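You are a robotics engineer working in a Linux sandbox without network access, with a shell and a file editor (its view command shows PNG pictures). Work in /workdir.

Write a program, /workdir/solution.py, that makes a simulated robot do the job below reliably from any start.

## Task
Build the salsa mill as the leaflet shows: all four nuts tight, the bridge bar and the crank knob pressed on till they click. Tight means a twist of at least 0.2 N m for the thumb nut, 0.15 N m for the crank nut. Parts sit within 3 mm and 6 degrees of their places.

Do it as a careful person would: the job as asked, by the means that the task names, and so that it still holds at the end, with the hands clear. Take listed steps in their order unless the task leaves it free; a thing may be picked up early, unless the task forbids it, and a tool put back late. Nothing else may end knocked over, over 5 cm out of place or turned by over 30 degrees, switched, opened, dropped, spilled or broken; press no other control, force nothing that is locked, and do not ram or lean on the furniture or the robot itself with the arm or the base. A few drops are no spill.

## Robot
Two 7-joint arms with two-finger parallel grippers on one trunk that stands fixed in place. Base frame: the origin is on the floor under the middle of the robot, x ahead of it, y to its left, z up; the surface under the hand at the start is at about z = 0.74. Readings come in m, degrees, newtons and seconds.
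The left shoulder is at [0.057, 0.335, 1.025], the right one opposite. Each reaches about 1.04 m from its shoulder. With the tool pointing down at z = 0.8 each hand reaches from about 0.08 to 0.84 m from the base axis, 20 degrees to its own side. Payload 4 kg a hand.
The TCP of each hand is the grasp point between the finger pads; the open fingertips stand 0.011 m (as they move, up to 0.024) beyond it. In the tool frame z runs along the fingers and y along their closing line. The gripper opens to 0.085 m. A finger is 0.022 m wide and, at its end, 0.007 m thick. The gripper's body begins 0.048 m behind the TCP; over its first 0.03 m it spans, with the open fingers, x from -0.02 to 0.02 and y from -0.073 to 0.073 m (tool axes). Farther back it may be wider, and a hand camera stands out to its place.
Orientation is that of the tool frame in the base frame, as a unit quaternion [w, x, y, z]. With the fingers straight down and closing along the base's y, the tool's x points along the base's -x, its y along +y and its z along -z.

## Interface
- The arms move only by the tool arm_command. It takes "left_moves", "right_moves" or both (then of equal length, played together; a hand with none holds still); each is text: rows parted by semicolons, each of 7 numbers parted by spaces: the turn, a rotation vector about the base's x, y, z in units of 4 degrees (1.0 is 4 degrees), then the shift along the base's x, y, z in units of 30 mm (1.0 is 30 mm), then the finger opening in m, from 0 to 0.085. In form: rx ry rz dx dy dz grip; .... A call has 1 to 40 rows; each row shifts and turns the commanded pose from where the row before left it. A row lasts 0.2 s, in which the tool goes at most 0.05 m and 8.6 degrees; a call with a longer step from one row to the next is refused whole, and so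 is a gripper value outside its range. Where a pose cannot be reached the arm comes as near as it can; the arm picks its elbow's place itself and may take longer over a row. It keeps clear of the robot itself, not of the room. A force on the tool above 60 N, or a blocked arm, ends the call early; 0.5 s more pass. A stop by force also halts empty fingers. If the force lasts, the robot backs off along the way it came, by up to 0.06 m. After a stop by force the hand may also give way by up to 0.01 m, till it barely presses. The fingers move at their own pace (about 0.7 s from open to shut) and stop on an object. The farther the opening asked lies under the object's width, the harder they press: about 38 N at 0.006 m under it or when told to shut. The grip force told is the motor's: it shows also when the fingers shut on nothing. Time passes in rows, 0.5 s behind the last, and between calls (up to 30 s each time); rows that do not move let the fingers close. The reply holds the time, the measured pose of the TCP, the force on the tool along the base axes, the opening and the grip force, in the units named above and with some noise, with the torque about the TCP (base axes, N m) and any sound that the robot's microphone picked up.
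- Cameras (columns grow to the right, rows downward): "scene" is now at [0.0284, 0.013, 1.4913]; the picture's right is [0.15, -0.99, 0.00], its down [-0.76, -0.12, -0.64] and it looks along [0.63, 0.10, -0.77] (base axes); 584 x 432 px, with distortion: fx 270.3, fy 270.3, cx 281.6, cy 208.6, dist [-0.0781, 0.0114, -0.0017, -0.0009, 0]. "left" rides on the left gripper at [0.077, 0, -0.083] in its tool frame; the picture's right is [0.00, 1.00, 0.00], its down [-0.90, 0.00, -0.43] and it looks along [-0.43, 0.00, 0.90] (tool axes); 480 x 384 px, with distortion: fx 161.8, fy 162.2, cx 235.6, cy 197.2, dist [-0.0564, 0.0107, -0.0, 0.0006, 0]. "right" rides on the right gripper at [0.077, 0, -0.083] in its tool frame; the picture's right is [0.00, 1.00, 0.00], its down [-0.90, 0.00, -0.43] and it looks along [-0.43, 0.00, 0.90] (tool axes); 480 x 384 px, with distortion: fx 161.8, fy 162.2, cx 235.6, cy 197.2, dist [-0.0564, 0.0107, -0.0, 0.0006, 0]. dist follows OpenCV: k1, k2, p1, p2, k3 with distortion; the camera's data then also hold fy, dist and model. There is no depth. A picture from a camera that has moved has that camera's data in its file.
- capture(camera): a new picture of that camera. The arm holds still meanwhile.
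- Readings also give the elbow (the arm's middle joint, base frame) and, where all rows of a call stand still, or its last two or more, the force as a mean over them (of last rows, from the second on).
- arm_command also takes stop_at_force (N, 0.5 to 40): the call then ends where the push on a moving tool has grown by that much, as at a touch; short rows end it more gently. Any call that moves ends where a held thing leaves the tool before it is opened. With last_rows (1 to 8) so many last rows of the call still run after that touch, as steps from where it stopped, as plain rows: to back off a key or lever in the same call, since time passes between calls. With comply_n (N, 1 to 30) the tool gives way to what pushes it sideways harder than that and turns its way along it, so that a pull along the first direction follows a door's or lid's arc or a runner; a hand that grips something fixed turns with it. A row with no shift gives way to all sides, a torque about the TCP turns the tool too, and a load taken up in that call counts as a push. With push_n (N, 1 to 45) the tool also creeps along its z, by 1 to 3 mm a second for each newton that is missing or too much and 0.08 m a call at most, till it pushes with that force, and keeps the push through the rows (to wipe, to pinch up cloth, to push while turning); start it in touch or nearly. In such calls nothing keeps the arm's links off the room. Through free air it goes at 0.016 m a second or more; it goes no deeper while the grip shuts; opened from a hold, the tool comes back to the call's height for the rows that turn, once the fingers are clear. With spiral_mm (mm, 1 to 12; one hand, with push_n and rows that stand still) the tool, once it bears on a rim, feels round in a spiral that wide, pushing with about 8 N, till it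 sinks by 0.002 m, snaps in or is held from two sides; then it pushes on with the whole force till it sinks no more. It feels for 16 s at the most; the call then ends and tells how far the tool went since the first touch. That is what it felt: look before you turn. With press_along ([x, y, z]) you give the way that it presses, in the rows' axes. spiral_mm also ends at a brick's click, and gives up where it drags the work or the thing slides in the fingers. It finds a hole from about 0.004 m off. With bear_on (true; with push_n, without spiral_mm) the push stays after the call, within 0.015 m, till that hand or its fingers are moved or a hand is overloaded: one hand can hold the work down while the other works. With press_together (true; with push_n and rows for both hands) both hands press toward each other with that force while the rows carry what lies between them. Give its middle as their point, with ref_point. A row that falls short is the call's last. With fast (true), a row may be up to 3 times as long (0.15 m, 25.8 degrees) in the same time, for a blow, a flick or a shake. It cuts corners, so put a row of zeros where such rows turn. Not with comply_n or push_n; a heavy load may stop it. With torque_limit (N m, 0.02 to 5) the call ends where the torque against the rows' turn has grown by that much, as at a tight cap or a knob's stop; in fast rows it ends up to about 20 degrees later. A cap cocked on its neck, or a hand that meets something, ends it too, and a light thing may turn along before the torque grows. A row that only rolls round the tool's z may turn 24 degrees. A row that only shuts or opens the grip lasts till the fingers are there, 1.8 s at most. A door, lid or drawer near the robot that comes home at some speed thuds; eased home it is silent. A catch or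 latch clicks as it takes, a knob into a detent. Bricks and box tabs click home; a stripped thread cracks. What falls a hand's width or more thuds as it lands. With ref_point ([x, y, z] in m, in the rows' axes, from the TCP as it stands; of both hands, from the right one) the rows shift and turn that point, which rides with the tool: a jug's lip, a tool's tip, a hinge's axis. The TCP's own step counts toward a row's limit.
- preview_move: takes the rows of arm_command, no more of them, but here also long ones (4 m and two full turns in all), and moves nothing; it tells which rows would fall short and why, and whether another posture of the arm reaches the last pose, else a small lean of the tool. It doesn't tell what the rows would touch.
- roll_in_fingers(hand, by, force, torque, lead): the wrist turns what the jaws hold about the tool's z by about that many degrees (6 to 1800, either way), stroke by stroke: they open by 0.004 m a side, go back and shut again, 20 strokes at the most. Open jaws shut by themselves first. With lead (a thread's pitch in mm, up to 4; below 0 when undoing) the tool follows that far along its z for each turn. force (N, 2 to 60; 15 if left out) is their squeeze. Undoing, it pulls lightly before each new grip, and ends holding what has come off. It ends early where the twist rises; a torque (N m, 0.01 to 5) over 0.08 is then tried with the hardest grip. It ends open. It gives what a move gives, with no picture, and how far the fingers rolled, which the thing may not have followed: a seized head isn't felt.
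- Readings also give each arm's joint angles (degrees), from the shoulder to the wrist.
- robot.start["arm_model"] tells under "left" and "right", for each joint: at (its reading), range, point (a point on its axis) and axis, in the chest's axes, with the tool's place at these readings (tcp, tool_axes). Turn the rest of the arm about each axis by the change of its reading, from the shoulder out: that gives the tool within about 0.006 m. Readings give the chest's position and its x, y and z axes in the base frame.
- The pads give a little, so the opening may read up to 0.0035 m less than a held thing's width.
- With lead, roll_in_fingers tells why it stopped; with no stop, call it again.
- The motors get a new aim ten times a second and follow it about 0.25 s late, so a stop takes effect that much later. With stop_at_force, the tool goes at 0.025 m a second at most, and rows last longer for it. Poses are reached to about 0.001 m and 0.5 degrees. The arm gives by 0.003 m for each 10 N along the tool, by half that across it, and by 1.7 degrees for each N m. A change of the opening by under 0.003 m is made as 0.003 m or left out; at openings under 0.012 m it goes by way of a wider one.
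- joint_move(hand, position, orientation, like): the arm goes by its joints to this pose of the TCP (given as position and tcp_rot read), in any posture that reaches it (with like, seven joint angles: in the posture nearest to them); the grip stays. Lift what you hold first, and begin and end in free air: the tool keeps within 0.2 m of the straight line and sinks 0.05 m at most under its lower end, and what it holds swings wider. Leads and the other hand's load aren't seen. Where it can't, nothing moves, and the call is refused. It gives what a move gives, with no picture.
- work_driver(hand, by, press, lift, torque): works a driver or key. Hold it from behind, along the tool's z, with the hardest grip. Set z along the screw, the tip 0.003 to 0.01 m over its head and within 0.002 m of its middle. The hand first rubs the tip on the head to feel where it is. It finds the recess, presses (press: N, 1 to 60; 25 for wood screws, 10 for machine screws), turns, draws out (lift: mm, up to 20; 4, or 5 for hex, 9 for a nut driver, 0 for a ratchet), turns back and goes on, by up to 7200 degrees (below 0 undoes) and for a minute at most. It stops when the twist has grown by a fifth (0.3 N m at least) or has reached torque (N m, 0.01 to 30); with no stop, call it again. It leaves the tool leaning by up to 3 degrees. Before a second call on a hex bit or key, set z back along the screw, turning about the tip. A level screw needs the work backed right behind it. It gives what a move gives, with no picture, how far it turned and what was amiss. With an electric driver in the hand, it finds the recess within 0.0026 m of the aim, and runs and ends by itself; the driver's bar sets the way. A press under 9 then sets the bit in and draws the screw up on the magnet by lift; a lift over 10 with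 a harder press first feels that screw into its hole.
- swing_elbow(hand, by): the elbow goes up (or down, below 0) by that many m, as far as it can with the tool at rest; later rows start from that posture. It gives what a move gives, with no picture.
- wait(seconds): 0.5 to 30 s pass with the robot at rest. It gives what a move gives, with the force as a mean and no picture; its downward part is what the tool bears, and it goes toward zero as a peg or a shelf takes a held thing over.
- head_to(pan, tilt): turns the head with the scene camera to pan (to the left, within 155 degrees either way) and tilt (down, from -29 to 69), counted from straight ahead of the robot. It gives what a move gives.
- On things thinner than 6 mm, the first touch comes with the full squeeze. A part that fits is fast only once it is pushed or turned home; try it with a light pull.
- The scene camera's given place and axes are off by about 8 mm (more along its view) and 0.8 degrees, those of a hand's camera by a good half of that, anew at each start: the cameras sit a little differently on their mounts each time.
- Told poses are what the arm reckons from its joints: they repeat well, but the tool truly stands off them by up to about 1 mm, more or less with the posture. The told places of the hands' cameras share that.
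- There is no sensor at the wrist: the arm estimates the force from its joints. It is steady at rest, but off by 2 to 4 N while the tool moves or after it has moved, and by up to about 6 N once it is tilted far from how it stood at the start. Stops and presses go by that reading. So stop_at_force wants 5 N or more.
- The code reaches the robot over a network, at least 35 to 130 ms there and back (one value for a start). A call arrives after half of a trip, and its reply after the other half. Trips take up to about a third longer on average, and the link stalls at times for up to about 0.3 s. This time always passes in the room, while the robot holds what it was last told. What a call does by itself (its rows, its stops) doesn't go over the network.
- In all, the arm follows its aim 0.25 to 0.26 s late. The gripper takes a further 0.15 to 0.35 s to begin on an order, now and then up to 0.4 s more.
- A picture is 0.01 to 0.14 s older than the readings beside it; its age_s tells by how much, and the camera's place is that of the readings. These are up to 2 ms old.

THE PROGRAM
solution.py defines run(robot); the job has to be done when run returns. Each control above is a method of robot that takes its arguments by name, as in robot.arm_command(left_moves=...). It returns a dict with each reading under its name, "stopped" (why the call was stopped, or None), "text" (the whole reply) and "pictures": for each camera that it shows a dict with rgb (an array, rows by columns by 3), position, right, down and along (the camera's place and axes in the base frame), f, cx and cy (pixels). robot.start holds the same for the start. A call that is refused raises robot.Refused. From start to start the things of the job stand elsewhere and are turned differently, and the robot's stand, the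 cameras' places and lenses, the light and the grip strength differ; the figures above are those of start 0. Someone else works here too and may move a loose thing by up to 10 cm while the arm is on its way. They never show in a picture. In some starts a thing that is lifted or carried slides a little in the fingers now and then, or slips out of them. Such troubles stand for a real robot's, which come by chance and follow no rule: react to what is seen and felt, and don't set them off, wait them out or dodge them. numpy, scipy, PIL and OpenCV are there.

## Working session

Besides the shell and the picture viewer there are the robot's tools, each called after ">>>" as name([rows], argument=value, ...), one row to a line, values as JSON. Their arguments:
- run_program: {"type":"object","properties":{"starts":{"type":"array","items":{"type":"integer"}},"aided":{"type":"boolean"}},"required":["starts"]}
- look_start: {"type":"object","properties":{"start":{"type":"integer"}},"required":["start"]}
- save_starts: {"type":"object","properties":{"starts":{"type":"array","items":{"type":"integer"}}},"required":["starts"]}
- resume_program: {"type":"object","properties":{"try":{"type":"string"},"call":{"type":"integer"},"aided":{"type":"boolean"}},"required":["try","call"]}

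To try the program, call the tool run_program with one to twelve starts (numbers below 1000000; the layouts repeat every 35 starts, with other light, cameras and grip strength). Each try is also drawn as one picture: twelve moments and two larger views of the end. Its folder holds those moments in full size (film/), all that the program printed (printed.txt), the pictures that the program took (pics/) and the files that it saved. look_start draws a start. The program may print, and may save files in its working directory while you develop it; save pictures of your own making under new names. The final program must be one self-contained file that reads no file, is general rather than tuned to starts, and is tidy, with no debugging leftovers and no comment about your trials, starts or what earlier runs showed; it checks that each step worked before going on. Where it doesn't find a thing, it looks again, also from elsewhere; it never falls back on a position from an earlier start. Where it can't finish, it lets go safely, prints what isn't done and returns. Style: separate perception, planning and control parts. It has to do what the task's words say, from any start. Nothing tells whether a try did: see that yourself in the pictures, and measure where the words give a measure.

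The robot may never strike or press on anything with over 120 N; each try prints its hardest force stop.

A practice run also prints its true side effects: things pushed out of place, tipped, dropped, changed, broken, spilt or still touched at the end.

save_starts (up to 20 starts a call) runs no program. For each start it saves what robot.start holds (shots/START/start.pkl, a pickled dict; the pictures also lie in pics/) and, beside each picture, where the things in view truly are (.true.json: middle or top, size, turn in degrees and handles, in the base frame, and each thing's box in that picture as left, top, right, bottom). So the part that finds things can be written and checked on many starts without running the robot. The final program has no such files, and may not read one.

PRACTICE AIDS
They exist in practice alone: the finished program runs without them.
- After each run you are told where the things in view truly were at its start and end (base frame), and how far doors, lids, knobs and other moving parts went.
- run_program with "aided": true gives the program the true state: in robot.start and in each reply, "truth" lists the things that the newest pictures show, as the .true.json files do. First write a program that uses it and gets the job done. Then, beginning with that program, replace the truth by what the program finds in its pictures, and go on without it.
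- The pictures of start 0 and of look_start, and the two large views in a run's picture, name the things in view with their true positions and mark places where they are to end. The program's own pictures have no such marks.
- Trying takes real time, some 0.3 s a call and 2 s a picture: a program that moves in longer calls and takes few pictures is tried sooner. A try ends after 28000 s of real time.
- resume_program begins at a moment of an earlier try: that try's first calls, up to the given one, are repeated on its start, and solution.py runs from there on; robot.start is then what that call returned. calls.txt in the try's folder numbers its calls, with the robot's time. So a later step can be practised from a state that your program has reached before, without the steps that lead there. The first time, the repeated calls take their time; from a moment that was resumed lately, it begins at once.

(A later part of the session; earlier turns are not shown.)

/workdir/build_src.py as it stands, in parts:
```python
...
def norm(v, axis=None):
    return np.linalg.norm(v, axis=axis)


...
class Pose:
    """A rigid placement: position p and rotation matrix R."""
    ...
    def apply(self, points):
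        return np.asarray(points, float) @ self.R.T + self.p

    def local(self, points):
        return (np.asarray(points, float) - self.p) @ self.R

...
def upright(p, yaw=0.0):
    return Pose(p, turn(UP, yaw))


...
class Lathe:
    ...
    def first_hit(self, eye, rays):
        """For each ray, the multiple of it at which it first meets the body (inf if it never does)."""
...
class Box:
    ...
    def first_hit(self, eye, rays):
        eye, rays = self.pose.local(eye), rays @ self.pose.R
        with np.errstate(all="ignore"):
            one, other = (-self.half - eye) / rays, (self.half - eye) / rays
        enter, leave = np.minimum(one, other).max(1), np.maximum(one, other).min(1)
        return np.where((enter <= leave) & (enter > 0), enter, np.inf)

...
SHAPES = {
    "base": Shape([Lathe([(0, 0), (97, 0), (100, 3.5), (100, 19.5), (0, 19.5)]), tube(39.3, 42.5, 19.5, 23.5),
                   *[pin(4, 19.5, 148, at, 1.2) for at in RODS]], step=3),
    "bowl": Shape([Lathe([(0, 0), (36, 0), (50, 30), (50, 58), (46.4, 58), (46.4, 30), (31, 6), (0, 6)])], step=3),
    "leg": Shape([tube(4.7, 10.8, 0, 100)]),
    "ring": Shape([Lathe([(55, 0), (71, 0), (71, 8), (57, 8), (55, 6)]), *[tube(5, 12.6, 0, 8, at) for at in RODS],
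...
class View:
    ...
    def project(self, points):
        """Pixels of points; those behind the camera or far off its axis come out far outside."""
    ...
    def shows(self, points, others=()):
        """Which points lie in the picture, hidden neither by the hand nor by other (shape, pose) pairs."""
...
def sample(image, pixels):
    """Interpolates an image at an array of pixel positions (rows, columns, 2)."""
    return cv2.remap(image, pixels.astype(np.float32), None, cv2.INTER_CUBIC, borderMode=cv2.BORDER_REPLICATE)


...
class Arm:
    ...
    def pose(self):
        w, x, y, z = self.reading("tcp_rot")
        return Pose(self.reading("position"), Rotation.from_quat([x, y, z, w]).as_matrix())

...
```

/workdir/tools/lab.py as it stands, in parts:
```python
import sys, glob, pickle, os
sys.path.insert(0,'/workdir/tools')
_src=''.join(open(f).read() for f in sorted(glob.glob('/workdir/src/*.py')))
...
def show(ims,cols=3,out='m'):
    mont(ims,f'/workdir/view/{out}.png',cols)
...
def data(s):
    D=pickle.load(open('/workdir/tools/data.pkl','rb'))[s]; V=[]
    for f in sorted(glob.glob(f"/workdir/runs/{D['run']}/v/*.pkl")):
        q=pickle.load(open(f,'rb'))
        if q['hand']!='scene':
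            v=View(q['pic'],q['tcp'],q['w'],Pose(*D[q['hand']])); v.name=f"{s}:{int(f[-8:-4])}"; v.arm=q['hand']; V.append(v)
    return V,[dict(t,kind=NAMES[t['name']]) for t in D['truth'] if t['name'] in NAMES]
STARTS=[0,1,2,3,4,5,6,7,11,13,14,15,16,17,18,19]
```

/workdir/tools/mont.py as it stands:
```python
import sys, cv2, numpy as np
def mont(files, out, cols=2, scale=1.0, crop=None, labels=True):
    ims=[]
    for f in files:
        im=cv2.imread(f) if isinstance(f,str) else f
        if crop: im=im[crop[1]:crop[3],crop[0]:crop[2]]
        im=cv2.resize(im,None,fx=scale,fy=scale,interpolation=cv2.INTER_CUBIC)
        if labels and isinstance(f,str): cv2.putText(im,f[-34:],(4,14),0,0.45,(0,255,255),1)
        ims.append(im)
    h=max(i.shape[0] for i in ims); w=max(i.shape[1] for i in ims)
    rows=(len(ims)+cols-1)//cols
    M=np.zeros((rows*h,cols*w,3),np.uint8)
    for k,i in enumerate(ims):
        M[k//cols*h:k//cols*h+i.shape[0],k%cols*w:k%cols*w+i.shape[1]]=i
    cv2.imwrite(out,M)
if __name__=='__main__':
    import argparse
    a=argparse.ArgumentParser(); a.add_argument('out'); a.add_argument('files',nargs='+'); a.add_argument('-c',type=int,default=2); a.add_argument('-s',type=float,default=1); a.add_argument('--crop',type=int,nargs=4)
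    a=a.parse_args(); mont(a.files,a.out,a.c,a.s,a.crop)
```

```bash
cd /workdir && cat > /tmp/t.py <<'EOF'
import sys; sys.path.insert(0,'/workdir/tools')
from lab import *
xs=np.arange(0.2,1.1,0.002); ys=np.arange(-0.72,0.82,0.002); X,Y=np.meshgrid(xs[::-1],ys[::-1],indexing='ij')
ims=[]
for s in (2,5,11,13,15,16,18,19):
    V,T=data(s); P=np.c_[X.ravel(),Y.ravel(),np.full(X.size,0.752)]
    C=[];W=[]
    for v in V:
        px=v.project(P); ok=v.shows(P); im=sample(v.rgb,px.reshape(*X.shape,2)).astype(np.float32)
        d=norm(P-v.pose.p,axis=1); w=np.where(ok,(0.3/d)**6,0).reshape(X.shape); C.append(im); W.append(w)
    C=np.array(C);W=np.array(W)
    M=(C*W[...,None]).sum(0)/(W.sum(0)[...,None]+1e-9)
    im=M[:,:,::-1].astype(np.uint8).copy(); cv2.putText(im,str(s),(4,20),0,0.7,(255,0,255),2); ims.append(im)
show(ims,2)
EOF
rm view/m.png; time python3 /tmp/t.py
```

```text
real	1m23.323s
user	2m4.941s
sys	0m2.656s
```

View /workdir/view/m.png

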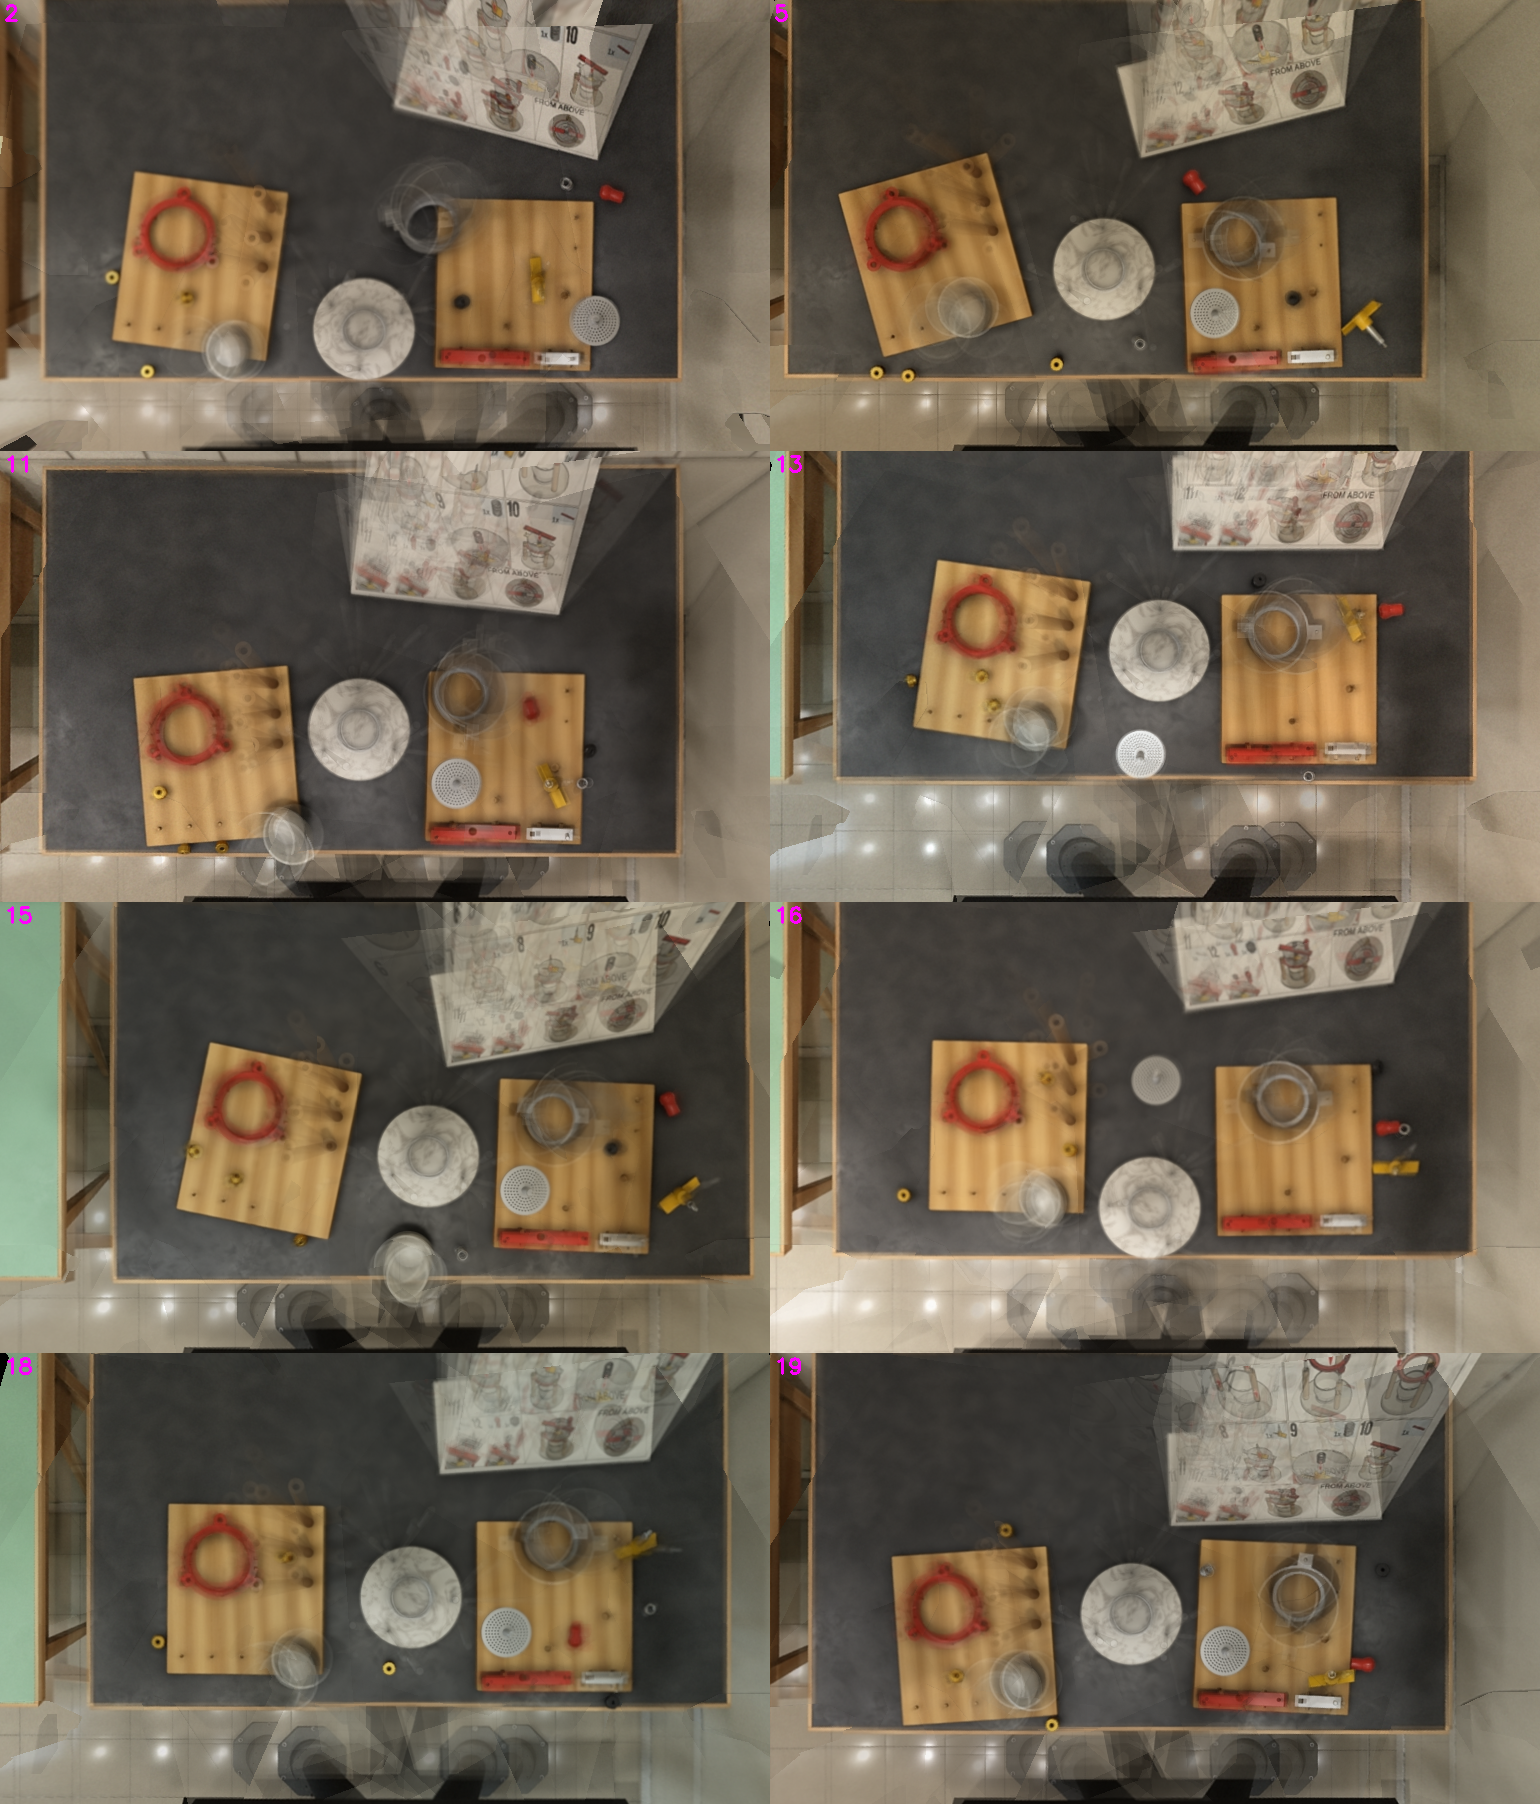

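```bash
cd /workdir && cat >> tools/lab.py <<'EOF'
def tpose(t):
    off={'ring':(0,-.011),'crank':(-.032,0)}.get(t['kind'],(0,0))
    return upright([*t['centre'][:2], t['foot_top_z'][0]], t['yaw'])@Pose([off[0], off[1], 0])
EOF
cat > /tmp/t.py <<'EOF'
import sys; sys.path.insert(0,'/workdir/tools')
from lab import *
from collections import defaultdict
S=defaultdict(list); WB=[]
def col(v,P):
    ok=v.shows(P); 
    if ok.sum()<8: return None
    c=np.log(sample(v.rgb,v.project(P[ok])[None])[0].astype(float)+6); return np.c_[c.mean(1),c[:,0]-c[:,1],c[:,1]-c[:,2]]
for s in STARTS:
    V,T=data(s); ring=tpose([t for t in T if t['kind']=='ring'][0])
    g=np.array([[x,y,0] for x in np.arange(-.04,.041,.01) for y in np.arange(-.03,.031,.01)])
    ref={}
    for h in ('left','right'):
        tb=[];wd=[]
        for v in V:
            if v.arm!=h: continue
            c=np.log(v.rgb[20:230,20:460].reshape(-1,3)[::7].astype(float)+6); c=np.c_[c.mean(1),c[:,0]-c[:,1],c[:,1]-c[:,2]]
            d=c[(c[:,0]<4.45)&(c[:,0]>3.6)&(np.abs(c[:,1])<.25)]; w=c[(c[:,2]>.45)&(c[:,1]<.55)&(c[:,0]>4.4)]
            if len(d)>1500: tb.append(np.median(d,0))
            if len(w)>1500: wd.append(np.median(w,0))
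        ref[h]=np.median(tb,0); WB.append(np.r_[ref[h],np.std(tb,0)[0],np.median(wd,0)-ref[h],np.std(wd,0)[0]])
    for t in T:
        if t['tilt']>3: continue
        P=tpose(t); sh=SHAPES[t['kind']]
        for v in sorted(V,key=lambda v:norm(v.pose.p-P.p))[:5]:
            eye=P.local(v.pose.p); c=sh.cloud[::max(1,len(sh.cloud)//300)]
            if t['kind']=='rotor': c=c[c[:,2]<.03]
            c=c[sh.first_hit(eye,c-eye)>0.995]; c=col(v,P.apply(c))
            if c is not None: S[t['kind']+('/b' if t['foot_top_z'][0]>.745 else '/t')].append(np.median(c,0)-ref[v.arm])
WB=np.array(WB); print('table L,r,b,sdL ; wood rel'); print(np.percentile(WB,[0,50,100],axis=0).round(2))
for k,c in sorted(S.items()): print(f'{k:12s}',len(c),*[np.percentile(np.array(c)[:,i],[3,50,97]).round(2) for i in range(3)])
EOF
python3 /tmp/t.py
```

```text
numpy/_core/fromnumeric.py:3860: RuntimeWarning: Mean of empty slice.
  return _methods._mean(a, axis=axis, dtype=dtype,
numpy/_core/_methods.py:144: RuntimeWarning: invalid value encountered in scalar divide
  ret = ret.dtype.type(ret / rcount)
numpy/_core/_methods.py:222: RuntimeWarning: Degrees of freedom <= 0 for slice
  ret = _var(a, axis=axis, dtype=dtype, out=out, ddof=ddof,
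numpy/_core/_methods.py:180: RuntimeWarning: invalid value encountered in divide
  arrmean = um.true_divide(arrmean, div, out=arrmean,
numpy/_core/_methods.py:214: RuntimeWarning: invalid value encountered in scalar divide
  ret = ret.dtype.type(ret / rcount)
Traceback (most recent call last):
  File "/tmp/t.py", line 21, in <module>
    ref[h]=np.median(tb,0); WB.append(np.r_[ref[h],np.std(tb,0)[0],np.median(wd,0)-ref[h],np.std(wd,0)[0]])
                                                                                          ~~~~~~~~~~~~^^^
IndexError: invalid index to scalar variable.
```

```bash
cd /workdir && cat > /tmp/t2.py <<'EOF'
import sys; sys.path.insert(0,'/workdir/tools')
from lab import *
ims=[]
for anchor,off,zs in (('ring',(0.085-.04,-.05),(0.752,0.768)),('bar',(0.07,.14),(0.752,0.768))):
  for z in zs:
    A=[]
    for s in (3,5,6,7,11,13,14,17,19):
        V,T=data(s); F=tpose([t for t in T if t['kind']==anchor][0])
        us=np.arange(-.19,.19,.001)+off[0]; ws=np.arange(-.19,.19,.001)+off[1]; U,W_=np.meshgrid(us,ws[::-1])
        P=F.apply(np.c_[U.ravel(),W_.ravel(),np.zeros(U.size)]); P[:,2]=z; C=0;W=1e-9
        for v in V:
            if norm(v.pose.p-P.mean(0))>0.45: continue
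            px=v.project(P); ok=(px[:,1]>2)&(px[:,1]<225)&(px[:,0]>2)&(px[:,0]<478); im=sample(v.rgb,px.reshape(*U.shape,2)).astype(np.float32)
            w=np.where(ok,(0.3/norm(P-v.pose.p,axis=1))**6,0).reshape(U.shape)[...,None]; C=C+im*w; W=W+w
        A.append(C/W)
    im=cv2.resize(np.median(A,0)[:,:,::-1].astype(np.uint8),None,fx=2,fy=2,interpolation=cv2.INTER_CUBIC); im=cv2.convertScaleAbs(im,alpha=1.25)
    for a in range(-300,400,50):
        x=int((a/1000-us[0])*2000); y=int((ws[-1]-a/1000)*2000)
        cv2.line(im,(x,0),(x,12),(255,255,0),1); cv2.putText(im,str(a),(x+2,22),0,.4,(255,255,0)); cv2.line(im,(0,y),(12,y),(255,255,0),1); cv2.putText(im,str(a),(14,y+4),0,.4,(255,255,0))
    ims.append(im); print(anchor,z,us[0],ws[-1])
show(ims,2)
EOF
rm view/m.png; python3 /tmp/t2.py
```

```text
ring 0.752 -0.145 0.13900000000000035
ring 0.768 -0.145 0.13900000000000035
bar 0.752 -0.12 0.32900000000000035
bar 0.768 -0.12 0.32900000000000035
```

View /workdir/view/m.png

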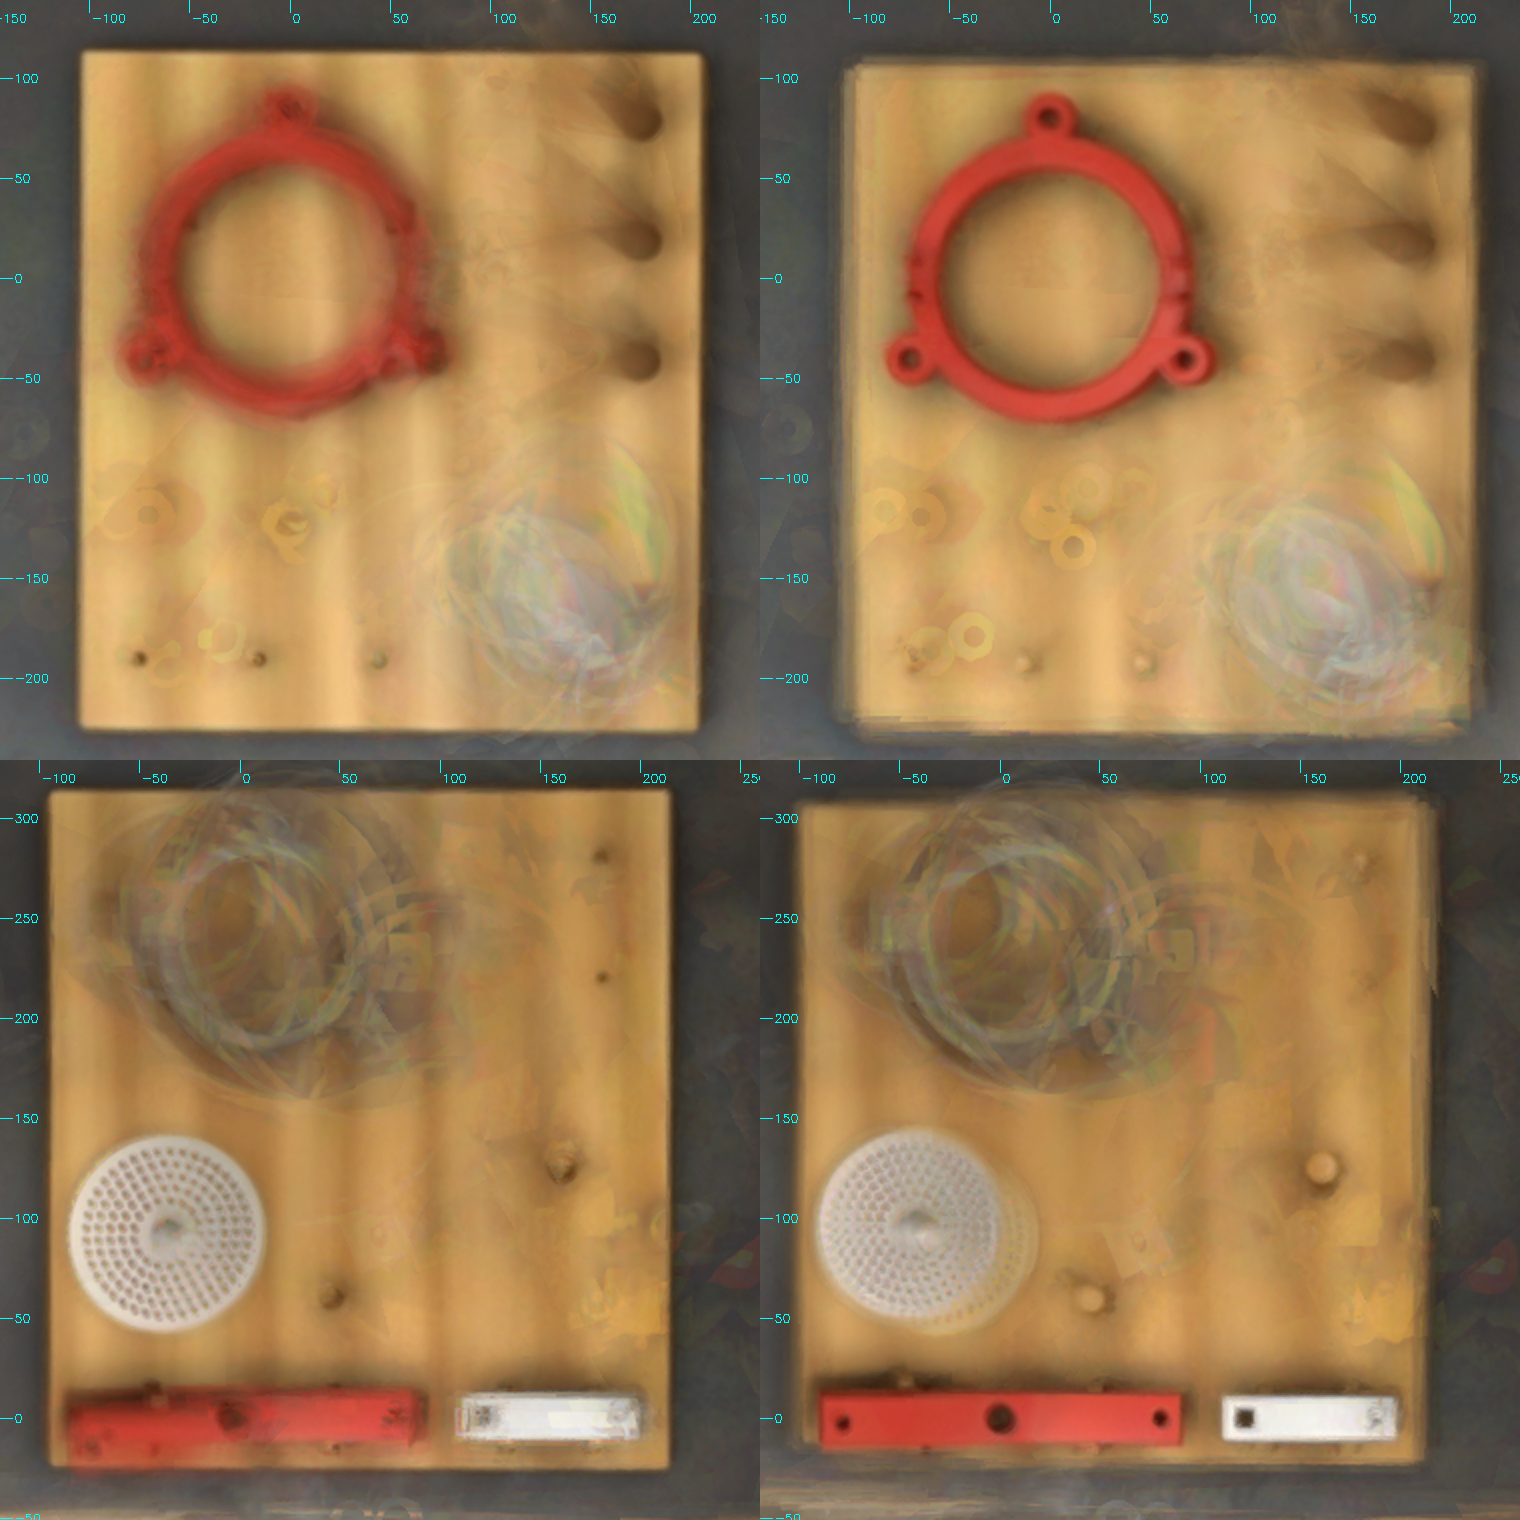

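```bash
cd /workdir && ls -la . src tools && wc -l src/*.py tools/*.py
```

```text
.:
total 128
drwxr-xr-x 10 agent agent  4096 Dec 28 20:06 .
drwxr-xr-x 22 root  root   4096 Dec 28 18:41 ..
drwxr-xr-x  2 agent agent  4096 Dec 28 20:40 __pycache__
-rw-r--r--  1 agent agent 34529 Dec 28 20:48 build_src.py
-rw-r--r--  1 agent agent  1194 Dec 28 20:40 exp.py
drwxr-xr-x  2 agent agent  4096 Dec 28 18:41 pics
drwxr-xr-x 32 agent agent  4096 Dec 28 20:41 runs
drwxr-xr-x 22 agent agent  4096 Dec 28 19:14 shots
-rw-r--r--  1 agent agent 41981 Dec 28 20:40 solution.py
drwxr-xr-x  2 agent agent  4096 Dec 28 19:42 src
drwxr-xr-x  3 agent agent  4096 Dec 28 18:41 start0
drwxr-xr-x  2 agent agent  4096 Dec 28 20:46 tools
drwxr-xr-x  2 agent agent  4096 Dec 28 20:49 view

src:
total 56
drwxr-xr-x  2 agent agent 4096 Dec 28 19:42 .
drwxr-xr-x 10 agent agent 4096 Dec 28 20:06 ..
-rw-r--r--  1 agent agent 3114 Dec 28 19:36 a_geometry.py
-rw-r--r--  1 agent agent 8447 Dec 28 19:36 b_shapes.py
-rw-r--r--  1 agent agent 3563 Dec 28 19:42 c_models.py
-rw-r--r--  1 agent agent 8687 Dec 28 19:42 d_view.py
-rw-r--r--  1 agent agent 3014 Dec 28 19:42 e_calibrate.py
-rw-r--r--  1 agent agent 4378 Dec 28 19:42 k_reach.py
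-rw-r--r--  1 agent agent 3326 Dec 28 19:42 p_arm.py

tools:
total 136
drwxr-xr-x  2 agent agent  4096 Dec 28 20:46 .
drwxr-xr-x 10 agent agent  4096 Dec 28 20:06 ..
-rw-r--r--  1 agent agent  1802 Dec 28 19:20 base.py
-rw-r--r--  1 agent agent  2948 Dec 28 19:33 cal0.py
-rw-r--r--  1 agent agent   293 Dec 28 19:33 cal4.pkl
-rw-r--r--  1 agent agent 42029 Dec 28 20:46 data.pkl
-rw-r--r--  1 agent agent  4336 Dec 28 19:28 dev.py
-rw-r--r--  1 agent agent  1744 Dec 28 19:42 devx.py
-rw-r--r--  1 agent agent  2315 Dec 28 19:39 geo1.py
-rw-r--r--  1 agent agent  2673 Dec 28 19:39 geo2.py
-rw-r--r--  1 agent agent  4425 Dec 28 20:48 lab.py
-rwxr-xr-x  1 agent agent   106 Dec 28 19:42 mk.sh
-rw-r--r--  1 agent agent  1106 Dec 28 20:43 mkdata.py
-rw-r--r--  1 agent agent  1018 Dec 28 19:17 mont.py
-rw-r--r--  1 agent agent   751 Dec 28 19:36 pm.py
-rw-r--r--  1 agent agent  1301 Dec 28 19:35 rect.py
-rw-r--r--  1 agent agent   944 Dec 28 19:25 show.py
-rw-r--r--  1 agent agent   621 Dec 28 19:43 state9.pkl
-rw-r--r--  1 agent agent   592 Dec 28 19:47 sv.py
-rwxr-xr-x  1 agent agent   399 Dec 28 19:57 tr.sh
-rw-r--r--  1 agent agent  4514 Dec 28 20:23 x1.py
  118 src/a_geometry.py
  166 src/b_shapes.py
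   61 src/c_models.py
  154 src/d_view.py
   53 src/e_calibrate.py
   81 src/k_reach.py
   94 src/p_arm.py
   33 tools/base.py
   50 tools/cal0.py
   74 tools/dev.py
   29 tools/devx.py
   30 tools/geo1.py
   32 tools/geo2.py
   64 tools/lab.py
   19 tools/mkdata.py
   19 tools/mont.py
   11 tools/pm.py
   20 tools/rect.py
   16 tools/show.py
   12 tools/sv.py
   68 tools/x1.py
 1204 total
```

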